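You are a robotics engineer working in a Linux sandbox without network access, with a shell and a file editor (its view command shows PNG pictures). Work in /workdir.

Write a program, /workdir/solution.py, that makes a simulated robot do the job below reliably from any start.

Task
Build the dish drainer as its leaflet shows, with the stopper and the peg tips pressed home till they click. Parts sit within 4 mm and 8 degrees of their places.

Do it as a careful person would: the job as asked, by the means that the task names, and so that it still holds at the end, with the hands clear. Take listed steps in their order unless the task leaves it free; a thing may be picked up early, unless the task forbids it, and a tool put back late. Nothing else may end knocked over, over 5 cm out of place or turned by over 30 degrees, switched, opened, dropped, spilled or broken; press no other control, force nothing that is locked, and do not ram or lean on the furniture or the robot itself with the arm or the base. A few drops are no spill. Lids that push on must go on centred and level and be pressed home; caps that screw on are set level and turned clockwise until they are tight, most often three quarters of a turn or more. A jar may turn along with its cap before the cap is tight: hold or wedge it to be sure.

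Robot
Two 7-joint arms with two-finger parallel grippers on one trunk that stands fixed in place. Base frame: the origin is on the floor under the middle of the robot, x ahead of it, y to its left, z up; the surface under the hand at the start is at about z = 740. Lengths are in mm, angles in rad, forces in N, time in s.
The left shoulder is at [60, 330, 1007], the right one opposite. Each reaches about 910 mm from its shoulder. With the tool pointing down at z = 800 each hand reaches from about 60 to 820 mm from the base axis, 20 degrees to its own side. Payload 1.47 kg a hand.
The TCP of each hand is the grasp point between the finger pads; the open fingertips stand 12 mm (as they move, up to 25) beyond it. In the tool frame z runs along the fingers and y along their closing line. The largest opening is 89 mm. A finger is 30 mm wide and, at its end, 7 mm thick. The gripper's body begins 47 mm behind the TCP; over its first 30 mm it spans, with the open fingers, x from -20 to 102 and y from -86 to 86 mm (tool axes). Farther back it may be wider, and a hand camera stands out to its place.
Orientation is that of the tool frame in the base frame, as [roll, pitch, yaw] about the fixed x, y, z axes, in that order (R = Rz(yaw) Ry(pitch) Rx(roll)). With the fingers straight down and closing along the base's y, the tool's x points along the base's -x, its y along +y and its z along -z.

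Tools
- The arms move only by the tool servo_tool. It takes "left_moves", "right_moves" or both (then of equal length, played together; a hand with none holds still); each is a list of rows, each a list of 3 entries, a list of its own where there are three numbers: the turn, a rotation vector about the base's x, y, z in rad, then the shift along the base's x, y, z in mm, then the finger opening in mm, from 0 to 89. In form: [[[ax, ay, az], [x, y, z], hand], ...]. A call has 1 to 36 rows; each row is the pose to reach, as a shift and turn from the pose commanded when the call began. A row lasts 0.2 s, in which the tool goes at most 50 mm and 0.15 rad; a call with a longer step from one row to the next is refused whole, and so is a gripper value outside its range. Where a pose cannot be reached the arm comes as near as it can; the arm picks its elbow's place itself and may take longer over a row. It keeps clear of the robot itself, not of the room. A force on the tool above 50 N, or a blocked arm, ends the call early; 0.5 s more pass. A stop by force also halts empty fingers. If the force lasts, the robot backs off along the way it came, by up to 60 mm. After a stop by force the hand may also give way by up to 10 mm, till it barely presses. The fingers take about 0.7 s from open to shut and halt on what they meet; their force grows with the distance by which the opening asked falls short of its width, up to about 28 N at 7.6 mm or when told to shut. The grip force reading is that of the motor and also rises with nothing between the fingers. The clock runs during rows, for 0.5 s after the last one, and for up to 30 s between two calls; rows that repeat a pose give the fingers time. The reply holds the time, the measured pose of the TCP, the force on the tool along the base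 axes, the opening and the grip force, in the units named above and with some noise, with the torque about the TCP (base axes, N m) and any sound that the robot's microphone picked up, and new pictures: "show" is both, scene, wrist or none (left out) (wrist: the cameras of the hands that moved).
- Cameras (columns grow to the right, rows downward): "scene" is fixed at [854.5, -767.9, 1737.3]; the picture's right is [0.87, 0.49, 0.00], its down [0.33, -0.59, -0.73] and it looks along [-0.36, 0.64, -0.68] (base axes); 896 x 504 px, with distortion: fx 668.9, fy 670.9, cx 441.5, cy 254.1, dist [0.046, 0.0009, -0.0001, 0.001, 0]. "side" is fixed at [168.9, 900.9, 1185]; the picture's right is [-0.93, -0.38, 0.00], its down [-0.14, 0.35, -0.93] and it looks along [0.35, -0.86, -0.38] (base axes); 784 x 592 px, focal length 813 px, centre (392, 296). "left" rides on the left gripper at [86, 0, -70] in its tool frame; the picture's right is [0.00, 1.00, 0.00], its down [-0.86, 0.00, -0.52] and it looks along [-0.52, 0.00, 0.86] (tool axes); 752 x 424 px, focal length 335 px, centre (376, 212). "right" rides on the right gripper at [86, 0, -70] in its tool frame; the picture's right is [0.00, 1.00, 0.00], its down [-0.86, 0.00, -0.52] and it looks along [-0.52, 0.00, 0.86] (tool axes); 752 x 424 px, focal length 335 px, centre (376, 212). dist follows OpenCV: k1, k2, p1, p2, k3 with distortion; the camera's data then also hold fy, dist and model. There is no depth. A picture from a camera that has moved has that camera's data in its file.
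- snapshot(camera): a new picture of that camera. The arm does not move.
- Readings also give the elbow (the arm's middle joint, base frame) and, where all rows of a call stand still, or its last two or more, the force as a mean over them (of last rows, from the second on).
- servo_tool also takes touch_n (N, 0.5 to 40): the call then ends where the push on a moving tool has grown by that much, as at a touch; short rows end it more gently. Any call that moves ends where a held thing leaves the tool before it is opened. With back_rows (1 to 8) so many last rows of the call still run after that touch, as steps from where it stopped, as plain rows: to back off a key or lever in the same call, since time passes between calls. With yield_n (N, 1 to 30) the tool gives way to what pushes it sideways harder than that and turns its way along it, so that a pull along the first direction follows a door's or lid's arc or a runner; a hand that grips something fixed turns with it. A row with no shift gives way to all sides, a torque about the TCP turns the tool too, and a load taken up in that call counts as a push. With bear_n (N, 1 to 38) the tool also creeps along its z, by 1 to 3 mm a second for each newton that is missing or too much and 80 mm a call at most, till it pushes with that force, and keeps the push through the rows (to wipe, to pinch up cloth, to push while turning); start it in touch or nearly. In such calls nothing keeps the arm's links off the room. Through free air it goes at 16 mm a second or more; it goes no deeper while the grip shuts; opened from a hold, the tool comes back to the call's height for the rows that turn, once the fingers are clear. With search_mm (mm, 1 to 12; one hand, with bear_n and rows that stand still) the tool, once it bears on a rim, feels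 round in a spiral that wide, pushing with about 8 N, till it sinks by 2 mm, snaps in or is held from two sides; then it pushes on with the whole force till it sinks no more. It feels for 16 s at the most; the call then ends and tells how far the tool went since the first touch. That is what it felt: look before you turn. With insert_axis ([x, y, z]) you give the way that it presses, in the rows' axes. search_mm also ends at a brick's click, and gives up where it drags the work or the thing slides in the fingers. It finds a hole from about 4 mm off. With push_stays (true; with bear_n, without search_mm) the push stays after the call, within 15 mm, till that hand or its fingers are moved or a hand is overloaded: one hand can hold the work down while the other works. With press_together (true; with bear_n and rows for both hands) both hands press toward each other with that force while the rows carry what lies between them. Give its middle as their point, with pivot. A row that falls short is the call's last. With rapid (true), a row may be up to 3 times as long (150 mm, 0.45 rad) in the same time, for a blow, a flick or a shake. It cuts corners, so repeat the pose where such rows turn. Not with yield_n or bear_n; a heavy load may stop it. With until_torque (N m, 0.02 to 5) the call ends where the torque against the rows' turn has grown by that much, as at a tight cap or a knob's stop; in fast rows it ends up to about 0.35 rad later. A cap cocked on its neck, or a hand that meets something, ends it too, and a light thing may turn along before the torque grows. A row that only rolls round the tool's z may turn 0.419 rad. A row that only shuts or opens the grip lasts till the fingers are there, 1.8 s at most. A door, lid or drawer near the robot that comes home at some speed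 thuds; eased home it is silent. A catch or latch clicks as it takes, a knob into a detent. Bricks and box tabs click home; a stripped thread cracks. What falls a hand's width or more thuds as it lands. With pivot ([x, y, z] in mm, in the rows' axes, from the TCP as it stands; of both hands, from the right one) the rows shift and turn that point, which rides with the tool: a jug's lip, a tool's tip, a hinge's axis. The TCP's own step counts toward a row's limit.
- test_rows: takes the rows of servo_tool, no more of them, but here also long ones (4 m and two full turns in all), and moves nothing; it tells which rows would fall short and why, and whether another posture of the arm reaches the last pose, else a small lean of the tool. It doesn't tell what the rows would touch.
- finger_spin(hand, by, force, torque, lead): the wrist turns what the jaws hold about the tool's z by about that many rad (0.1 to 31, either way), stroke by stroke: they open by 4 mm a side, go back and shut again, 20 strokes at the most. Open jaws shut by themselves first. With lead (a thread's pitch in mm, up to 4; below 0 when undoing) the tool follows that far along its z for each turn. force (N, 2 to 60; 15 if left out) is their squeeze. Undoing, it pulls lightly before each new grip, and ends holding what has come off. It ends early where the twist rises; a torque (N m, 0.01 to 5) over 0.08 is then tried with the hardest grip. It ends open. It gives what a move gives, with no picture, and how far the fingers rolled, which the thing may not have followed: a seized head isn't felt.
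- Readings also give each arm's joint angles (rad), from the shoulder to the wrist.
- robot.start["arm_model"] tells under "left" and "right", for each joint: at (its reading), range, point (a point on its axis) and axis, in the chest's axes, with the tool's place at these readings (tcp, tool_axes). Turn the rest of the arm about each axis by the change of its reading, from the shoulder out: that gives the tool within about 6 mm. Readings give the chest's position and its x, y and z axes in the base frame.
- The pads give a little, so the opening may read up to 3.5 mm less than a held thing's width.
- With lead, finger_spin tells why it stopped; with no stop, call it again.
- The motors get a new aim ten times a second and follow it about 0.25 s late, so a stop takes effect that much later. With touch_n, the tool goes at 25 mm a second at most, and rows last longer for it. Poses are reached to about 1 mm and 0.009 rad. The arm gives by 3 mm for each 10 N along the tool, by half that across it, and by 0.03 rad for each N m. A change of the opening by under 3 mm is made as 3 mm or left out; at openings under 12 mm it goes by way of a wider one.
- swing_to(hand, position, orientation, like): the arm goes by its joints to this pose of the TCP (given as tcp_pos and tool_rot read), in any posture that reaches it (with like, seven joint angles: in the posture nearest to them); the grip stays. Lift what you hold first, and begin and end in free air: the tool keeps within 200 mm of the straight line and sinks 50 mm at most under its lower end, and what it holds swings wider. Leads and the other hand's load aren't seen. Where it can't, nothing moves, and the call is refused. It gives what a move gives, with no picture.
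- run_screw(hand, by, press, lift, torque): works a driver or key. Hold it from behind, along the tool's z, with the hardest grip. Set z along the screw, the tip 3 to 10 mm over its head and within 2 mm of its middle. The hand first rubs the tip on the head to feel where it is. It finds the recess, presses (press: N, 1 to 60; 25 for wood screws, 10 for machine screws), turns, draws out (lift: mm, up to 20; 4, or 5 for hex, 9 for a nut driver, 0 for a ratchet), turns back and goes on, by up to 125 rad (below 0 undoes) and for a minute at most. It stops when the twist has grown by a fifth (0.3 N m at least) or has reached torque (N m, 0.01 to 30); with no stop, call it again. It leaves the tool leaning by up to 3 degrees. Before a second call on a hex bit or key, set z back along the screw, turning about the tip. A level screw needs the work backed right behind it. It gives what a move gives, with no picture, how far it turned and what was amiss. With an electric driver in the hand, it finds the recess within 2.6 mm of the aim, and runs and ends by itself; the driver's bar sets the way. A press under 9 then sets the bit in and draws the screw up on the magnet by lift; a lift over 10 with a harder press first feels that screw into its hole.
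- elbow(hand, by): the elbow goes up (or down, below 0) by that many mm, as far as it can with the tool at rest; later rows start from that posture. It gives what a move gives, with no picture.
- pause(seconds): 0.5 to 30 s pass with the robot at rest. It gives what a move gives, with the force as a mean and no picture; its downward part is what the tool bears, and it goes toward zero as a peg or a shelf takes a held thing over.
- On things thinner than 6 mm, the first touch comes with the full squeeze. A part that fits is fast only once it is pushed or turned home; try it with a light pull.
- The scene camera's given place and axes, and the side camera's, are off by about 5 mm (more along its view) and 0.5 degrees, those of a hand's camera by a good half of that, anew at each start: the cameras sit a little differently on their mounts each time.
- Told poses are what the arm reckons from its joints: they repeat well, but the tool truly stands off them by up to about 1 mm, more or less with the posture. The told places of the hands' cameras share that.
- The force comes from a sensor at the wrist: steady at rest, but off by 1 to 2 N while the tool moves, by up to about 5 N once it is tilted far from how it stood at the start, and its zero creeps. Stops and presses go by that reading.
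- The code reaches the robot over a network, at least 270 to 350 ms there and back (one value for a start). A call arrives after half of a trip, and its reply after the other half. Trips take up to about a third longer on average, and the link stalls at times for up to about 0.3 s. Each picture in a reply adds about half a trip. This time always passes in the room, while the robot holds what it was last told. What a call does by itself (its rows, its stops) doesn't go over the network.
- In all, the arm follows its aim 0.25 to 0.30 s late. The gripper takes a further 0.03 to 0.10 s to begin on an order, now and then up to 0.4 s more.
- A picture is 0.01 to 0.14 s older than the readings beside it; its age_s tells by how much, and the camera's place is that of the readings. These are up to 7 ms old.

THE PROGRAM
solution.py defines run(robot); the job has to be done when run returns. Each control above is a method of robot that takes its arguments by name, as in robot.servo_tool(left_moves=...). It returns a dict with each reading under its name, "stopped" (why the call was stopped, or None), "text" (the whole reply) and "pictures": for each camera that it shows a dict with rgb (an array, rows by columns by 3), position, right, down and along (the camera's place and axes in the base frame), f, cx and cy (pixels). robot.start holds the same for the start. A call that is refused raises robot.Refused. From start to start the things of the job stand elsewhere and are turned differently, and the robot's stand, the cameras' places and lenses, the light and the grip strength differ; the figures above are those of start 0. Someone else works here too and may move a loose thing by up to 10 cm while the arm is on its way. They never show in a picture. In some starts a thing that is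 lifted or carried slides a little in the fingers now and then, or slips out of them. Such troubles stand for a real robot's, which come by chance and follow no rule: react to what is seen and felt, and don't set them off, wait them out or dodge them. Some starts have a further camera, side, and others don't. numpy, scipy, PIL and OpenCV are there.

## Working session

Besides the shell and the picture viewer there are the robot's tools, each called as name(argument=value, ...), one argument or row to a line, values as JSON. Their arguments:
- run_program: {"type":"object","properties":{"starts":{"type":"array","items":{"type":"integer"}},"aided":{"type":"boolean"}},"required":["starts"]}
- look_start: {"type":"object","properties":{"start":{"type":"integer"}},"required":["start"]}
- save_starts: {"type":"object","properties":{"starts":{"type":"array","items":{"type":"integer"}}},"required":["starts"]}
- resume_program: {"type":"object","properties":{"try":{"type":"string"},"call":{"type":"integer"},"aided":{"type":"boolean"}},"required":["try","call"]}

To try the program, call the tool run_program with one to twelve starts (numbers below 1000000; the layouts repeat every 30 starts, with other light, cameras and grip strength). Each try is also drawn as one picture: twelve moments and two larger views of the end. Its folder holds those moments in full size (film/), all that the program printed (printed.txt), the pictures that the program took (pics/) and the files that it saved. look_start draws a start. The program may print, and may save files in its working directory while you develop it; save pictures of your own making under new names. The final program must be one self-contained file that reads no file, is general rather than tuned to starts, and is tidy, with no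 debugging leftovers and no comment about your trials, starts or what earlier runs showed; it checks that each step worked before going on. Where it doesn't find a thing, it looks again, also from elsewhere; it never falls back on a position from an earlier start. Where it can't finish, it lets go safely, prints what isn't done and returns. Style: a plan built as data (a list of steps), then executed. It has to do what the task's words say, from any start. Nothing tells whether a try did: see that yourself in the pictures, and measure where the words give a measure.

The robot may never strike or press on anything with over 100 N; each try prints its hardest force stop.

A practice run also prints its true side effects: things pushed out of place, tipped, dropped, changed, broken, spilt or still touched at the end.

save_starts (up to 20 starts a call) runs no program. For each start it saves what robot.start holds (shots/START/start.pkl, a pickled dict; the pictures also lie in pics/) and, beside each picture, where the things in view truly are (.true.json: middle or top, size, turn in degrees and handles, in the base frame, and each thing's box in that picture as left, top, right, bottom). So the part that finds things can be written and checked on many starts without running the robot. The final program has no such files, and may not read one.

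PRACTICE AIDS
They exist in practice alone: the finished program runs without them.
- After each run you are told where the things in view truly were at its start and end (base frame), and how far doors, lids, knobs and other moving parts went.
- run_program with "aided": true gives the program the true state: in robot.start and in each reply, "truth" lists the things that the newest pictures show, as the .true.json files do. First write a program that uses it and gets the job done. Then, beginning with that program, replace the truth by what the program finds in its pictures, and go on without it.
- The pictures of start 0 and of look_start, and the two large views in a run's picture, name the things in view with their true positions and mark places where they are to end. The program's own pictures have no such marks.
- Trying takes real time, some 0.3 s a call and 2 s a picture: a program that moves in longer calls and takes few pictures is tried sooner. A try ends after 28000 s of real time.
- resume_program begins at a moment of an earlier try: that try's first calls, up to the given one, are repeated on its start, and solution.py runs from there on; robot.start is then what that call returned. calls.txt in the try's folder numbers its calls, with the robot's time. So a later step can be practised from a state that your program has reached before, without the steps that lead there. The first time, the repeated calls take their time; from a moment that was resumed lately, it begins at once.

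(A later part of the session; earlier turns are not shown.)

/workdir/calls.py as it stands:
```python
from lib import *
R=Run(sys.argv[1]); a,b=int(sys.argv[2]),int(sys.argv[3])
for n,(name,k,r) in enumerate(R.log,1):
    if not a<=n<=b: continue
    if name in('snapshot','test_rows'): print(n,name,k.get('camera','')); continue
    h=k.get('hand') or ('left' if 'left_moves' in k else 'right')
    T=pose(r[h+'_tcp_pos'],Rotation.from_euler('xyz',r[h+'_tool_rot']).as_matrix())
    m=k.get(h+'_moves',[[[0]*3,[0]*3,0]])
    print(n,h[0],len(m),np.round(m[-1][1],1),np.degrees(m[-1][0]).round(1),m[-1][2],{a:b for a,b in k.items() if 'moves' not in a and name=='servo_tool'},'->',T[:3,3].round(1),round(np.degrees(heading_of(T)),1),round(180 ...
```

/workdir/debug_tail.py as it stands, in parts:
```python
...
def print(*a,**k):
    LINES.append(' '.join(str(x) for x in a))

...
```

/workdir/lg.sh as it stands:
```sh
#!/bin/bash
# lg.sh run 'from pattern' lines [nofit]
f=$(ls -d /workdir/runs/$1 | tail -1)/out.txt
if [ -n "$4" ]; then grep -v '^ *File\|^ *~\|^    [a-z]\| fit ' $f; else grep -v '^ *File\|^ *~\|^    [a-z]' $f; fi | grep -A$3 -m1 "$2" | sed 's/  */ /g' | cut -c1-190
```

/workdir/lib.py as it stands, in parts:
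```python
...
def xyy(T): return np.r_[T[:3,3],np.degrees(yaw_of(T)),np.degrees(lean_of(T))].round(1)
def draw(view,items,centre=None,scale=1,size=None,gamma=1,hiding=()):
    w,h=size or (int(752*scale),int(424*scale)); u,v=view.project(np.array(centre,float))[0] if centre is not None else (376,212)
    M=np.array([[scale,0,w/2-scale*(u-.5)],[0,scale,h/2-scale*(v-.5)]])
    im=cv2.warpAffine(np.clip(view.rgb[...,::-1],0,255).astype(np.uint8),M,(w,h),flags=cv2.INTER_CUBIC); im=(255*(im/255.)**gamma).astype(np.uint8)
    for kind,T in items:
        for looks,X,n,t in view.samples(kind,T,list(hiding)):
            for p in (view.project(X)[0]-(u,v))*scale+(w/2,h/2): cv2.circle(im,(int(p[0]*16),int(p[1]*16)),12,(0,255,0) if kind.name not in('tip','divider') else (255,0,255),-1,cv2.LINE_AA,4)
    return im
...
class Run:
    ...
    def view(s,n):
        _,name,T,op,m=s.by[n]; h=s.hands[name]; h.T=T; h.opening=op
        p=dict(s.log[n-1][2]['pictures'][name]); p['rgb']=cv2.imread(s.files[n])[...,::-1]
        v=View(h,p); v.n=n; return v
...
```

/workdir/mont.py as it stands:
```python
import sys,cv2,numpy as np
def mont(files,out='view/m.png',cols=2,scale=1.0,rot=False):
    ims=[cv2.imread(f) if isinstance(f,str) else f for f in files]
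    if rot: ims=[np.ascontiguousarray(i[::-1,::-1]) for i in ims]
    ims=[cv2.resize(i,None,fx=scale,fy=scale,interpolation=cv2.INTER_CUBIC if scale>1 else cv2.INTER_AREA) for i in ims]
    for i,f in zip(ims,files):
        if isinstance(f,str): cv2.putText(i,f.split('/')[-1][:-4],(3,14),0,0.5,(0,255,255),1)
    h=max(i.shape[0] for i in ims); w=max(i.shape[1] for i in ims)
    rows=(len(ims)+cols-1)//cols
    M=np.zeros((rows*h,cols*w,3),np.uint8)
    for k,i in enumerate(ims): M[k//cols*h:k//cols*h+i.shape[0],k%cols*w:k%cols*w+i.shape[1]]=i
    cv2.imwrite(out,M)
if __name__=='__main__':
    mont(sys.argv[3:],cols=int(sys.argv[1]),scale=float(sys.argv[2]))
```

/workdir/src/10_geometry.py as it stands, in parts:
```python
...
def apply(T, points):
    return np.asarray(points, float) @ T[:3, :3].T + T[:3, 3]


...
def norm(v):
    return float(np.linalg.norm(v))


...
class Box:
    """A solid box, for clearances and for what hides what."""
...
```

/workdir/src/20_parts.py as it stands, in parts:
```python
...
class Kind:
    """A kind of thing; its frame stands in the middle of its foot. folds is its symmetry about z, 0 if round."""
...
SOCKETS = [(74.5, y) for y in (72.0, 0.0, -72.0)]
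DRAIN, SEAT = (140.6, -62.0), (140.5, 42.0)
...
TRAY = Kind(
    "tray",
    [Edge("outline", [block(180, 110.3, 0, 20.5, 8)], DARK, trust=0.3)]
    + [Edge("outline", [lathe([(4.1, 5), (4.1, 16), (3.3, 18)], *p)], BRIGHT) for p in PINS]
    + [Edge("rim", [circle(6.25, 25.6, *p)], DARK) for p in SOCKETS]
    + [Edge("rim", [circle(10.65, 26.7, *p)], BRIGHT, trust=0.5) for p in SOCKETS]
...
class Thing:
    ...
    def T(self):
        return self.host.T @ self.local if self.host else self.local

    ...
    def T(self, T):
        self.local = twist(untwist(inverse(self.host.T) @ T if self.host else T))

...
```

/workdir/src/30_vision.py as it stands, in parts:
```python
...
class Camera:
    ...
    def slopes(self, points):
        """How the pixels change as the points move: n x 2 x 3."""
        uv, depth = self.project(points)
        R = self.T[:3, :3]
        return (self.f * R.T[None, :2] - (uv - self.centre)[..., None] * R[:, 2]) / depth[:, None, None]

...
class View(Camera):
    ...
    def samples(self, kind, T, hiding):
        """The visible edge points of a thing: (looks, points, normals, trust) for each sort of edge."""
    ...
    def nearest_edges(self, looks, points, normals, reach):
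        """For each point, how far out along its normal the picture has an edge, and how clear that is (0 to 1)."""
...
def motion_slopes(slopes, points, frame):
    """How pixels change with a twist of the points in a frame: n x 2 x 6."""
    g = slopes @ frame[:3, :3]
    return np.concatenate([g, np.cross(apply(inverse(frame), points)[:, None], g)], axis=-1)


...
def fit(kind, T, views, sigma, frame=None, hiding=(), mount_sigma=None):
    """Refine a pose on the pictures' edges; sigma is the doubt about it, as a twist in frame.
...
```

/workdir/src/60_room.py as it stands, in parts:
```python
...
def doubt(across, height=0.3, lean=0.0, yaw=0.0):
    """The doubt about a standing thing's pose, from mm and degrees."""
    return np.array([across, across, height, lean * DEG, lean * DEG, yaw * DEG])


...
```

```bash
cd /workdir; for s in 1 2 3 9 10 11 12 13; do echo == $s; grep 'TROUBLE\|STOP\|TEST' runs/014_start$s/out.txt | cut -c1-220; done; ./lg.sh 014_start3 '^rail 1' 16;  ./lg.sh 014_start12 '^rail 2' 18
```

```text
== 1
      #142 STOP: stopped in row 5 (right hand): the held thing left the tool; the commanded pose is now the measured one
  TROUBLE the right hand was stopped on its way
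  TROUBLE the rail is not where it was
      #251 TEST right hand would fall short: row 9, 10 (row 9: the arm would meet the other arm; short by 49.0 mm and 0.0 rad; no clear posture reaches the last pose from here)
  TROUBLE the right hand fell short of its aim
== 2
      #192 TEST right hand would fall short: row 9, 10 (row 9: the arm would meet the other arm; short by 46.0 mm and 0.0 rad; no clear posture reaches the last pose from here)
  TROUBLE the right hand fell short of its aim
== 3
      #143 TEST right hand would fall short: row 7 (row 7: the arm would meet the other arm; short by 79.0 mm and 0.0 rad; no clear posture reaches the last pose from here)
  TROUBLE the right hand fell short of its aim
== 9
      #197 TEST right hand would fall short: row 9, 10 (row 9: the arm would meet the other arm; short by 47.0 mm and 0.0 rad; no clear posture reaches the last pose from here)
  TROUBLE the right hand fell short of its aim
== 10
      #192 TEST right hand would fall short: row 8, 9 (row 8: the arm would meet the other arm; short by 60.0 mm and 0.0 rad; no clear posture reaches the last pose from here)
  TROUBLE the right hand fell short of its aim
== 11
      #192 TEST right hand would fall short: row 7, 8 (row 7: the arm would meet the other arm; short by 32.0 mm and 0.0 rad; no clear posture reaches the last pose from here)
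  TROUBLE the right hand fell short of its aim
== 12
      #165 TEST right hand would fall short: row 8 (row 8: the arm would meet the other arm; short by 80.0 mm and 0.0 rad; no clear posture reaches the last pose from here)
  TROUBLE the right hand fell short of its aim
== 13
  TROUBLE the rail is not where it was
      #215 TEST right hand would fall short: row 8, 9, 10 (row 8: the arm would meet the other arm; short by 58.0 mm and 0.0 rad; no clear posture reaches the last pose from here)
  TROUBLE the right hand fell short of its aim
rail 1 on its pins
 pick left 0 3.1 -96
 #107 fit rail [ 300.8 -113.6 739.9 -96.3 0. ] d=[ 0.3 0.5 -0.1] [ 0. 0. -0.2] sup 0.95 n 287
 #110 fit rail [ 300.8 -113.4 739.8 -96.3 0. ] d=[-0.2 -0.1 -0.1] [ 0. 0. -0.1] sup 0.78 n 261
 gripped 19.9 [-0.4 0.4 0. ]
 #113 fit rail [ 300.7 -112.1 774. -96.3 0.5] d=[-0.9 -0.2 -0.2] [-0. 0.5 0. ] sup 0.79 n 233
 #113 fit rail [ 300.7 -112.2 774.1 -96.3 0.4] d=[-0.8 -0.1 -0.1] [ 0. 0.4 -0. ] sup 0.80 n 233
 #118 fit rail [548.6 81.6 784.2 -90. 0.4] d=[-0.6 -0.1 0.1] [0. 0.3 0. ] sup 0.85 n 234
 #118 fit rail [548.6 81.5 784.3 -90. 0.4] d=[-0.5 -0.1 0.1] [0. 0.2 0. ] sup 0.85 n 234
 #118 fit tray [496.8 13.1 740.1 -89.7 0. ] d=[ 1.5 -2.1 -0. ] [ 0. -0. 0.3] sup 0.45 n 38
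 #120 fit rail [549.2 82.2 763. -90. 0.4] d=[-0.5 -0.1 0.2] [0. 0.2 0. ] sup 0.87 n 234
 #120 fit rail [549.2 82.2 763. -90. 0.5] d=[-0.4 -0.1 0.2] [0. 0.2 0. ] sup 0.87 n 233
 #120 fit tray [496.9 13.4 740.1 -89.7 0. ] d=[ 1.2 -2. 0. ] [0. 0. 0.3] sup 0.42 n 31
 probe False 2.4 [-0.6 0.1 1.4] [-0.2 0.5]
 probe False 2.6 [-0.3 0.3 -0.1] [-0.4 0.8]
 probe False 2.5 [-0.1 0. 0.5] [-0.1 -0.7]
 probe False 2.4 [-0.5 0.2 0.4] [-0.8 0.5]
rail 2 on its pins
 pick left 0 3.6 -91
 #129 fit rail [445.2 263.1 740.1 -90.9 0. ] d=[-2. 4.6 -0. ] [-0. -0. -0.] sup 0.66 n 312
 #132 fit rail [445.2 262.5 740.1 -91. 0. ] d=[ 0.6 0.1 -0. ] [-0. 0. -0.1] sup 0.65 n 288
 gripped 20.0 [0.4 0.3 0.3]
 #135 fit rail [445.3 262.6 774.1 -90.9 0.7] d=[-0. -0.2 -0.2] [-0. 0.4 0.1] sup 0.68 n 258
 #135 fit rail [445.3 262.5 774.2 -90.9 0.6] d=[ 0. -0.1 -0.1] [-0. 0.3 0.1] sup 0.68 n 258
 #140 fit rail [551.8 131.8 784.6 -89.8 0.2] d=[ 0.2 -0.2 -0. ] [-0. 0.2 0.1] sup 0.74 n 258
 #140 fit rail [551.8 131.8 784.6 -89.8 0.2] d=[ 0.2 -0.2 -0. ] [-0. 0.2 0.1] sup 0.73 n 259
 #140 fit tray [602.2 64.6 740.4 -89.9 0. ] d=[-0.2 -0.1 0. ] [ 0. 0. -0.] sup 0.82 n 20
 #142 fit rail [551.8 131.8 763.5 -89.8 0.2] d=[ 0.2 -0.2 0.1] [-0. 0.2 0.1] sup 0.75 n 258
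 #142 fit rail [551.8 131.7 763.5 -89.8 0.2] d=[ 0.2 -0.2 0.1] [-0. 0.2 0.1] sup 0.74 n 259
 #142 fit tray [602. 64.6 740.4 -89.9 0. ] d=[-0. -0.3 0. ] [-0. 0. 0.] sup 0.78 n 8
 probe False -1.6 [0. 0.3 0. ] [0. 0.8]
 probe False -0.7 [ 0.4 0.3 -0.4] [-0.2 0.9]
 probe False -1.1 [0.3 0.1 0.1] [ 0.2 -0.9]
 probe False -1.6 [ 0.2 -0.2 0.1] [-0.6 0.2]
 probe False -1.2 [0.4 0.2 0.3] [ 1.4 -0.3]
 probe False -1.4 [ 0.9 -0.2 -0.2] [-0. -1.3]
```

```bash
cd /workdir && ./lg.sh 014_start1 '^rail 1' 50 | grep -v 'fit tray' | cut -c1-130 | tail -n +12 | head -36; python3 calls.py 014_start1 136 145; ./lg.sh 014_start13 '^rail 1' 8;  grep 'fit tray' runs/014_start3/out.txt; grep 'found rail' runs/014_start{1,12,13}/out.txt
```

```text
 probe True -4.9 [-0.6 -2.4 -0.4] [ 0.6 -0.1]
 touch at 0.4 [-0.3 -2. 0.2] [0.7 0. ]
 #123 fit rail [552.1 133.3 745.3 -89.8 0.3] d=[-0. 0. 0.] [-0. 0.2 0. ] sup 0.89 n 240
 seen at 0.4
 #126 fit rail [552.3 132.7 745. -89.8 0.2] d=[ 1.3 0.3 -0. ] [-0.3 0.3 0. ] sup 0.92 n 294
 rests [1.3 0.3 0.1] [-0.1 0.2 0. ]
rail 2 on its pins
 pick right 0 4.5 73
 #133 fit rail [333.8 240.7 739.5 73.3 0. ] d=[ 0.2 -0.2 -0.2] [-0. -0. -0.1] sup 0.95 n 286
 #136 fit rail [333.5 240.8 739.1 73.3 0. ] d=[-0. 0.4 -0.4] [-0. -0. 0.] sup 0.91 n 265
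 gripped 19.9 [0. 0.3 0. ]
 #139 fit rail [332.8 240.1 772.6 73.3 0.3] d=[-0.5 0.3 -0.2] [0. 0.4 0.1] sup 0.86 n 238
 #139 fit rail [332.8 240.2 772.6 73.2 0.3] d=[-0.4 0.3 -0.2] [0. 0.4 0.1] sup 0.86 n 238
 #142 STOP: stopped in row 5 (right hand): the held thing left the tool; the commanded pose is now the measured one
 TROUBLE the right hand was stopped on its way
 #158 fit rail [345.6 202.3 740. 83.6 0. ] d=[-1.2 0.8 0. ] [0. 0. 0.3] sup 0.82 n 301
 #158 fit rail [348.8 231.2 740. 83.5 0. ] d=[ 0.2 0.3 -0. ] [0. 0. 0.2] sup 0.51 n 301
 #158 fit rail [342.3 173.5 740. 83.6 0. ] d=[ 0.2 -0.8 0. ] [ 0. -0. 0.3] sup 0.47 n 268
 #158 fit rail [352. 260. 740. 83.6 0. ] d=[ 4.1 -0. 0. ] [0. 0. 0.3] sup 0.44 n 271
 #158 fit rail [339.1 144.7 740. 83.7 0. ] d=[-1.2 -0.2 0. ] [-0. -0. 0.4] sup 0.37 n 235
 #158 fit rail [335.7 115.9 740. 83.2 0. ] d=[ 0.2 -1.6 -0. ] [ 0. -0. 2.6] sup 0.35 n 225
 pick right 0 4.2 84
 #165 fit rail [345.6 203.3 740. 83.5 0. ] d=[ 1. 0.1 -0. ] [ 0. 0. -0.1] sup 0.06 n 284
 TROUBLE the rail is not where it was
 #180 fit rail [281.1 169.1 740. 84.8 0. ] d=[-0.7 -0.6 0. ] [ 0. 0. -1.2] sup 0.75 n 221
 #180 fit rail [278.4 140.3 740. 84.8 0. ] d=[ 0.5 -0.3 0. ] [-0. 0. -1.2] sup 0.61 n 247
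 #180 fit rail [275.7 111.4 740. 84.7 0. ] d=[-0.9 -0.3 0. ] [-0. 0. -1.2] sup 0.53 n 284
 #180 fit rail [283.7 198.1 740. 84.7 0. ] d=[ 0.8 -0.6 0. ] [-0. 0. -1.3] sup 0.51 n 260
 #180 fit rail [431.4 446.7 740. 0.1 0. ] d=[-4.1 -3.1 -0. ] [ 0. -0. 0.1] sup 0.25 n 206
 #180 fit rail [378.7 446.7 740. 0.3 0. ] d=[-1.8 -3.1 -0. ] [ 0. -0. 0.3] sup 0.23 n 226
 pick right 0 3.8 85
 #187 fit rail [280.5 169.3 739.7 84.7 0. ] d=[ 0.1 0.6 -0.3] [-0. -0. -0.] sup 0.94 n 284
 #190 fit rail [280.5 169.2 739.1 84.7 0. ] d=[-0.1 -0. -0.6] [ 0. -0. 0.] sup 0.90 n 268
 gripped 19.9 [-0.3 0.2 2. ]
 #193 fit rail [280.2 168.5 772.5 84.6 0.2] d=[-0.4 0.3 -0.9] [0. 0.1 0.1] sup 0.85 n 239
 #193 fit rail [280.2 168.6 772.6 84.5 0.1] d=[-0.3 0.3 -0.8] [0. 0.1 0.1] sup 0.85 n 239
136 snapshot right
137 r 4 [-0.4  0.1 -0.3] [-0. -0.  0.] 8.0 {} -> [333.9 240.7 768.1] 73.2 0.3 op 19.9 F [0.0, 0.3, 0.0] M [-0.03, 0.0, 0.0]  
138 r 9 [ 0.  0. 34.] [-0. -0. -0.] 8.0 {'touch_n': 15} -> [333.3 240.4 801.8] 73.2 0.3 op 19.9 F [0.3, -0.4, -0.7] M [0.05, 0.04, -0.01]  
139 snapshot right
140 test_rows 
141 r 2 [ 0.   0.  27.7] [-0.  0.  0.] 8.0 {} -> [332.9 241.  829.4] 73.3 0.1 op 19.9 F [0.0, 0.1, -0.8] M [-0.02, -0.02, -0.01]  
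142 r 7 [ 118.9 -107.     0.1] [ 0.3 -0.1 16.9] 8.0 {} -> [439.2 146.  830.2] 88.3 0.7 op 7.1 F [0.0, 0.2, -0.5] M [-0.03, -0.02, -0.01]  stopped in row 5 (
143 snapshot scene
144 snapshot right
145 r 4 [0. 0. 0.] [0. 0. 0.] 8.0 {} -> [439.2 146.1 830.2] 88.3 0.6 op 7.1 F [-0.2, 0.3, -0.4] M [-0.04, -0.03, -0.02]  
rail 1 on its pins
 pick right 0 5.5 84
 #103 fit rail [245.4 288.9 740.5 83.6 0. ] d=[-0.6 -0.2 0.3] [ 0. 0. -0.1] sup 0.97 n 289
 #106 fit rail [245.7 289.5 740.4 83.6 0. ] d=[ 0.6 -0.3 -0.1] [-0. 0. 0.] sup 0.90 n 262
 gripped 20.0 [ 0. -0.2 0.2]
 #109 fit rail [245.8 289.2 774.5 83.4 0.2] d=[-0.2 0.3 -0.1] [ 0. 0.1 -0.2] sup 0.86 n 235
 #109 fit rail [245.8 289.3 774.5 83.5 0.2] d=[-0.2 0.2 -0.1] [-0. 0.1 -0.1] sup 0.85 n 235
 #115 fit rail [502.8 181.7 784.5 90. 0.5] d=[0.1 0.3 0.2] [ 0. -0.1 -0.2] sup 0.92 n 234
 #115 fit rail [502.8 181.7 784.5 90. 0.5] d=[0.1 0.3 0.2] [ 0. -0.1 -0.1] sup 0.92 n 233
    #49 fit tray      [500.9  15.3 740.7 -89.9   0.2] d=[-0.9  0.9  0.4] [ 0.  -0.2  0.2] sup 0.77 n 3024
    #70 fit tray      [501.8  14.8 739.5 -90.    0. ] d=[ 0.5  0.9 -1.2] [-0.   0.1 -0.1] sup 0.87 n 2944
    #88 fit tray      [499.2  14.9 739.8 -90.    0. ] d=[-0.1 -2.6  0.3] [-0. -0. -0.] sup 0.58 n 245
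    #90 fit tray      [498.9  14.7 740.1 -90.    0. ] d=[ 0.2 -0.3  0.4] [-0.  -0.   0.1] sup 0.48 n 259
    #118 fit tray      [496.8  13.1 740.1 -89.7   0. ] d=[ 1.5 -2.1 -0. ] [ 0.  -0.   0.3] sup 0.45 n 38
    #120 fit tray      [496.9  13.4 740.1 -89.7   0. ] d=[ 1.2 -2.   0. ] [0.  0.  0.3] sup 0.42 n 31
runs/014_start1/out.txt:  found rail [315.5 -30.3 739.5  85.2   0. ]
runs/014_start1/out.txt:  found rail [333.6 240.6 739.7  73.4   0. ]
runs/014_start12/out.txt:  found rail [431.1 -28.8 740.3  89.7   0. ]
runs/014_start12/out.txt:  found rail [440.5 261.2 740.1  89.2   0. ]
runs/014_start13/out.txt:  found rail [259.2  -9.8 740.3  65.7   0. ]
runs/014_start13/out.txt:  found rail [245.3 289.5 740.1  83.7   0. ]
```

```bash
cd /workdir && cat > v1.py <<'E'
from lib import *
R=Run('014_start3'); T=dict(R.things)['tray']; ims=[]
for n in (88,90):
    v=R.view(n); f=[f for f in R.fits if f[0]==n and f[1]=='tray'][0]; hid=[Box(*b) for b in f[8]]
    g=fit(TRAY,T,[v],doubt(1,.2,yaw=.2),hiding=hid); print(xyy(T),xyy(g.T),g.support,g.count)
    g=fit(TRAY,T,[v],doubt(.3,.2,yaw=.1),hiding=hid); print(xyy(T),xyy(g.T),g.support,g.count)
    ims+=[draw(v,[(TRAY,T)],hiding=hid,gamma=.7)]
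mont(ims)
E
python3 v1.py; grep mount runs/01[24]_start3/out.txt
```

```text
[501.8  14.8 739.5 -90.    0. ] [499.2  14.9 739.8 -90.    0. ] 0.580574865823586 245
[501.8  14.8 739.5 -90.    0. ] [500.2  14.7 740.4 -90.2   0. ] 0.6066766787570679 248
[501.8  14.8 739.5 -90.    0. ] [499.   14.6 740.1 -90.    0. ] 0.46860917986630735 261
[501.8  14.8 739.5 -90.    0. ] [501.   14.4 739.8 -90.1   0. ] 0.3249467192579138 257
runs/012_start3/out.txt:  mount [-4.99 -0.15 -0.93  2.13  2.13 -3.01]
runs/012_start3/out.txt:  mount [ 1.01  0.71 -0.86  5.8  -2.03 -4.65]
runs/014_start3/out.txt:  mount [-4.93 -0.81 -0.25  0.44  1.95 -2.79]
runs/014_start3/out.txt:  mount [ 0.87  1.04 -0.9   7.23 -1.81 -5.13]
```

View /workdir/view/m.png

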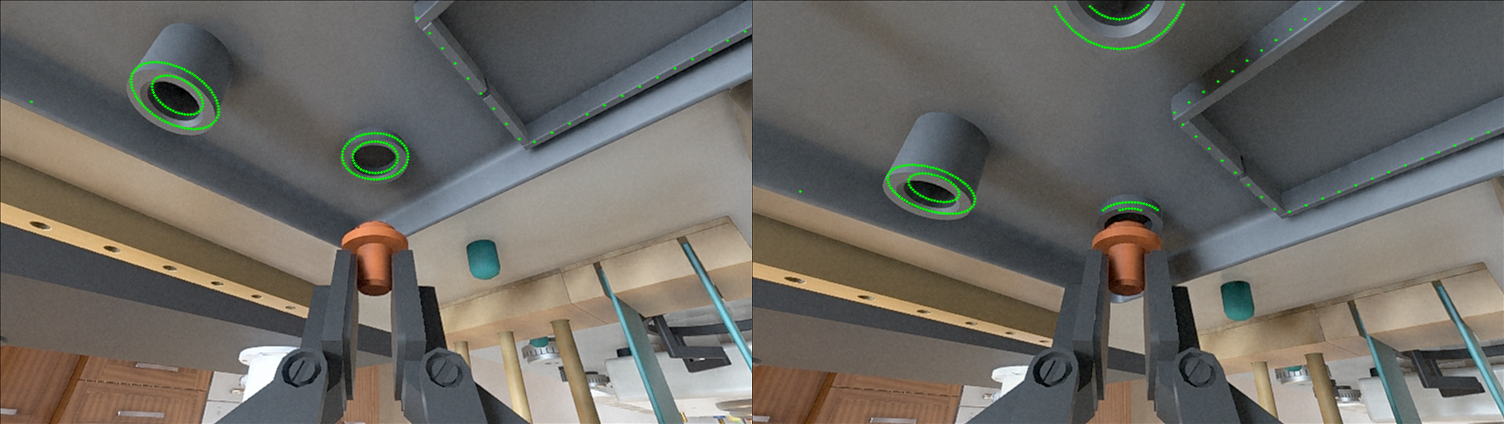

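```bash
cd /workdir && cat > v1.py <<'E'
from lib import *
ims=[]
for name,ns in (('014_start3',(88,)),('012_start0',(88,406)),('012_start11',(87,))):
    R=Run(name); T=dict(R.things)['tray']
    for n in ns:
        if n not in R.by: n=[f[0] for f in R.fits if f[1]=='tray' and f[0]>72][0]
        v=R.view(n)
        for p in ((*SOCKETS[2],22) if n<200 else (*SOCKETS[1],22),(*DRAIN,9) if n<200 else (*SOCKETS[0],22)):
            ims.append(draw(v,[],apply(T,p),3,(360,330),gamma=.6))
mont(ims,cols=4)
E
python3 v1.py
```

```text
(no output)
```

View /workdir/view/m.png

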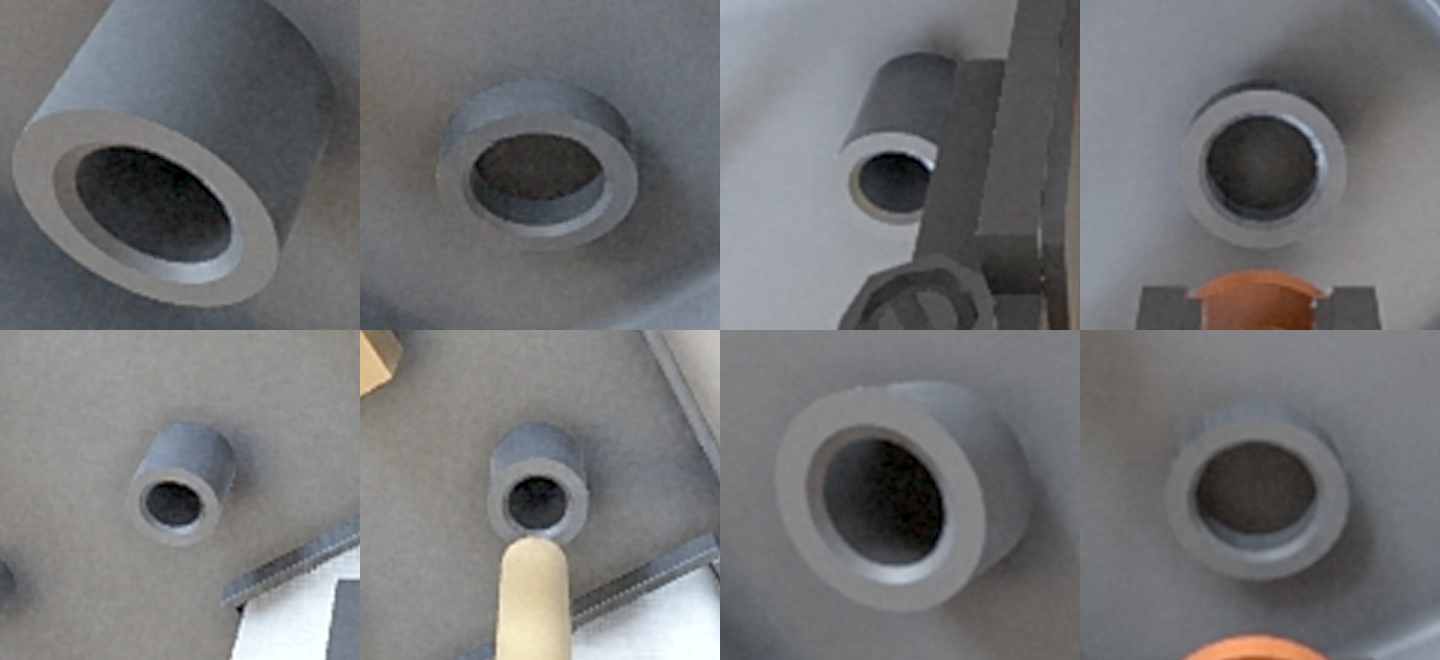

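```bash
cd /workdir && cat > ba.py <<'E'
from lib import *
import scipy.sparse as sp, scipy.sparse.linalg as spl
names=['outline']+['pin']*4+['hole']*3+['top']*3+['drain','drainout','seat']
groups=list(dict.fromkeys(names)); idx={}; sig=[]
def var(key,s):
    if key not in idx: idx[key]=len(sig); sig.extend(s)
    return idx[key]+np.arange(len(s))
rows=[]
for name in ['012_start0','012_start8']+['014_start%d'%s for s in (1,2,3,9,10,11,12,13)]:
    R=Run(name); T=dict(R.things)['tray']
    todo=[(v[0],[]) for v in R.views[:16]]+[(f[0],[Box(*b) for b in f[8]]) for f in R.fits if f[1]=='tray' and len(f[9])==1]
    for n,hid in todo:
        v=R.view(n)
        for e,g in zip(TRAY.edges,names):
            k=Kind('x',[e],TRAY.solids,1) if not hasattr(e,'k') else e.k; e.k=k
            for looks,X,nr,tr in v.samples(k,T,hid):
                off,cl=v.nearest_edges(looks,X,nr,5 if hid else 3); sl=nr[:,None]@v.slopes(X)
                J=np.c_[motion_slopes(sl,X,T)[:,0],-motion_slopes(sl,X,v.T)[:,0],sl[:,0],sl[:,0]@T[:3,:3],np.linalg.norm(sl[:,0],axis=1),np.ones(len(X))]
                c=np.r_[var((name,'T'),[2,2,1,.002,.002,.01]),var((name,v.hand.name),[2,2,2,.004,.004,.004]),var((name,n),[.4]*3),var(g,[.05,.05,2] if g=='pin' else [2]*3),var(g+'r',[1]),var((name,'b'),[.3])]
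                rows.append((J,c,off,cl*tr))
A=sp.vstack([sp.csr_matrix((J.ravel(),(np.repeat(np.arange(len(J)),len(c)),np.tile(c,len(J)))),(len(J),len(sig))) for J,c,_,_ in rows]).tocsr()
b=np.concatenate([r[2] for r in rows]); w0=np.concatenate([r[3] for r in rows]); x=np.zeros(len(sig))
for s in (4,3,2,1.5,1,.8,.7,.7):
    w=w0/(1+((b-A@x)/s)**2)**2
    x=spl.spsolve((A.T@sp.diags(w)@A+sp.diags(np.array(sig)**-2.)).tocsc(),A.T@(w*b))
for g in groups: print(g,x[idx[g]:idx[g]+3].round(2),'r',x[idx[g+'r']].round(2))
for k,i in idx.items():
    if isinstance(k,tuple) and k[1] in('T','left','right'): print(k,(x[i:i+6]*(1,1,1,1e3,1e3,1e3)).round(1))
pv=np.array([x[i:i+3] for k,i in idx.items() if isinstance(k,tuple) and isinstance(k[1],int)]); print('per view',pv.std(0),abs(pv).max(0))
E
time python3 ba.py
```

```text
outline [ 0.18 -0.    0.76] r -0.5
pin [-0.   -0.    0.18] r 0.06
hole [0.05 0.08 0.09] r -0.01
top [0.13 0.06 0.12] r 0.01
drain [-0.17  0.07 -0.27] r 0.06
drainout [0.11 0.03 0.52] r 0.04
seat [0.03 0.09 0.06] r -0.01
('012_start0', 'T') [-0.2 -0.3  0.5 -0.4 -0.  -1.8]
('012_start0', 'left') [-0.1 -0.2 -0.3 -0.8  0.2  0.9]
('012_start0', 'right') [ 0.7  0.6  0.1  1.7 -1.8  0.3]
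('012_start8', 'T') [ 0.3 -0.1 -0.6 -0.7  0.3  0.1]
('012_start8', 'left') [-0.5 -0.9  0.4 -2.1  2.   0.5]
('012_start8', 'right') [-0.3  0.2  0.   0.2  0.1  0.8]
('014_start1', 'T') [-0.   0.  -0.4  0.2  0.1  0.8]
('014_start1', 'left') [ 0.2 -0.1  0.5  0.4 -0.3 -0.4]
('014_start1', 'right') [ 0.5  0.4 -0.6  0.7 -1.4  1.2]
('014_start2', 'T') [-0.7 -0.6 -0.1 -0.5  0.3  0.1]
('014_start2', 'left') [-0.4 -0.2  0.4 -1.5  0.4  0.1]
('014_start2', 'right') [ 0.5 -0.4  0.3 -1.2 -0.4  1.3]
('014_start3', 'T') [-0.3 -0.4  0.5 -0.1 -0.5  0.2]
('014_start3', 'left') [-0.1  0.3 -0.3  0.1  0.3 -0.3]
('014_start3', 'right') [-0.  -0.9  0.7 -1.9  0.5  0.7]
('014_start9', 'T') [-0.3 -0.1  0.5 -0.2  0.9  0.6]
('014_start9', 'left') [-0.2 -0.5 -0.2 -2.   0.2 -0.6]
('014_start9', 'right') [ 0.5 -0.1  0.5  0.1 -0.9 -0.8]
('014_start10', 'T') [-0.2 -0.1  0.2 -0.5  0.2 -0.1]
('014_start10', 'left') [-0.2  0.1  0.1  0.2  0.4  0.2]
('014_start10', 'right') [ 0.  -0.2  0.3 -0.4  0.2 -0.1]
('014_start11', 'T') [-0.   0.1 -0.2 -0.1 -0.2 -1.4]
('014_start11', 'left') [-0.6 -0.2  0.1  0.1  1.4  1.6]
('014_start11', 'right') [ 0.4 -0.1  0.2 -0.2 -1.  -0.6]
('014_start12', 'T') [-0.  -0.2 -0.   0.3 -0.3 -0.9]
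('014_start12', 'left') [-0.1  0.4  0.2  1.2  0.4  0.7]
('014_start12', 'right') [ 0.5 -0.4  0.1 -0.6 -1.4 -0. ]
('014_start13', 'T') [ 0.2  0.4 -0.1  0.6 -0.5  0.3]
('014_start13', 'left') [-0.3 -0.8  0.2 -1.3  1.1  0.1]
('014_start13', 'right') [-0.3 -0.9  0.5 -2.4 -0.4 -0.8]
per view [0.25 0.21 0.18] [0.92 0.88 0.77]
real	0m12.786s
user	0m12.383s
sys	0m0.433s
```

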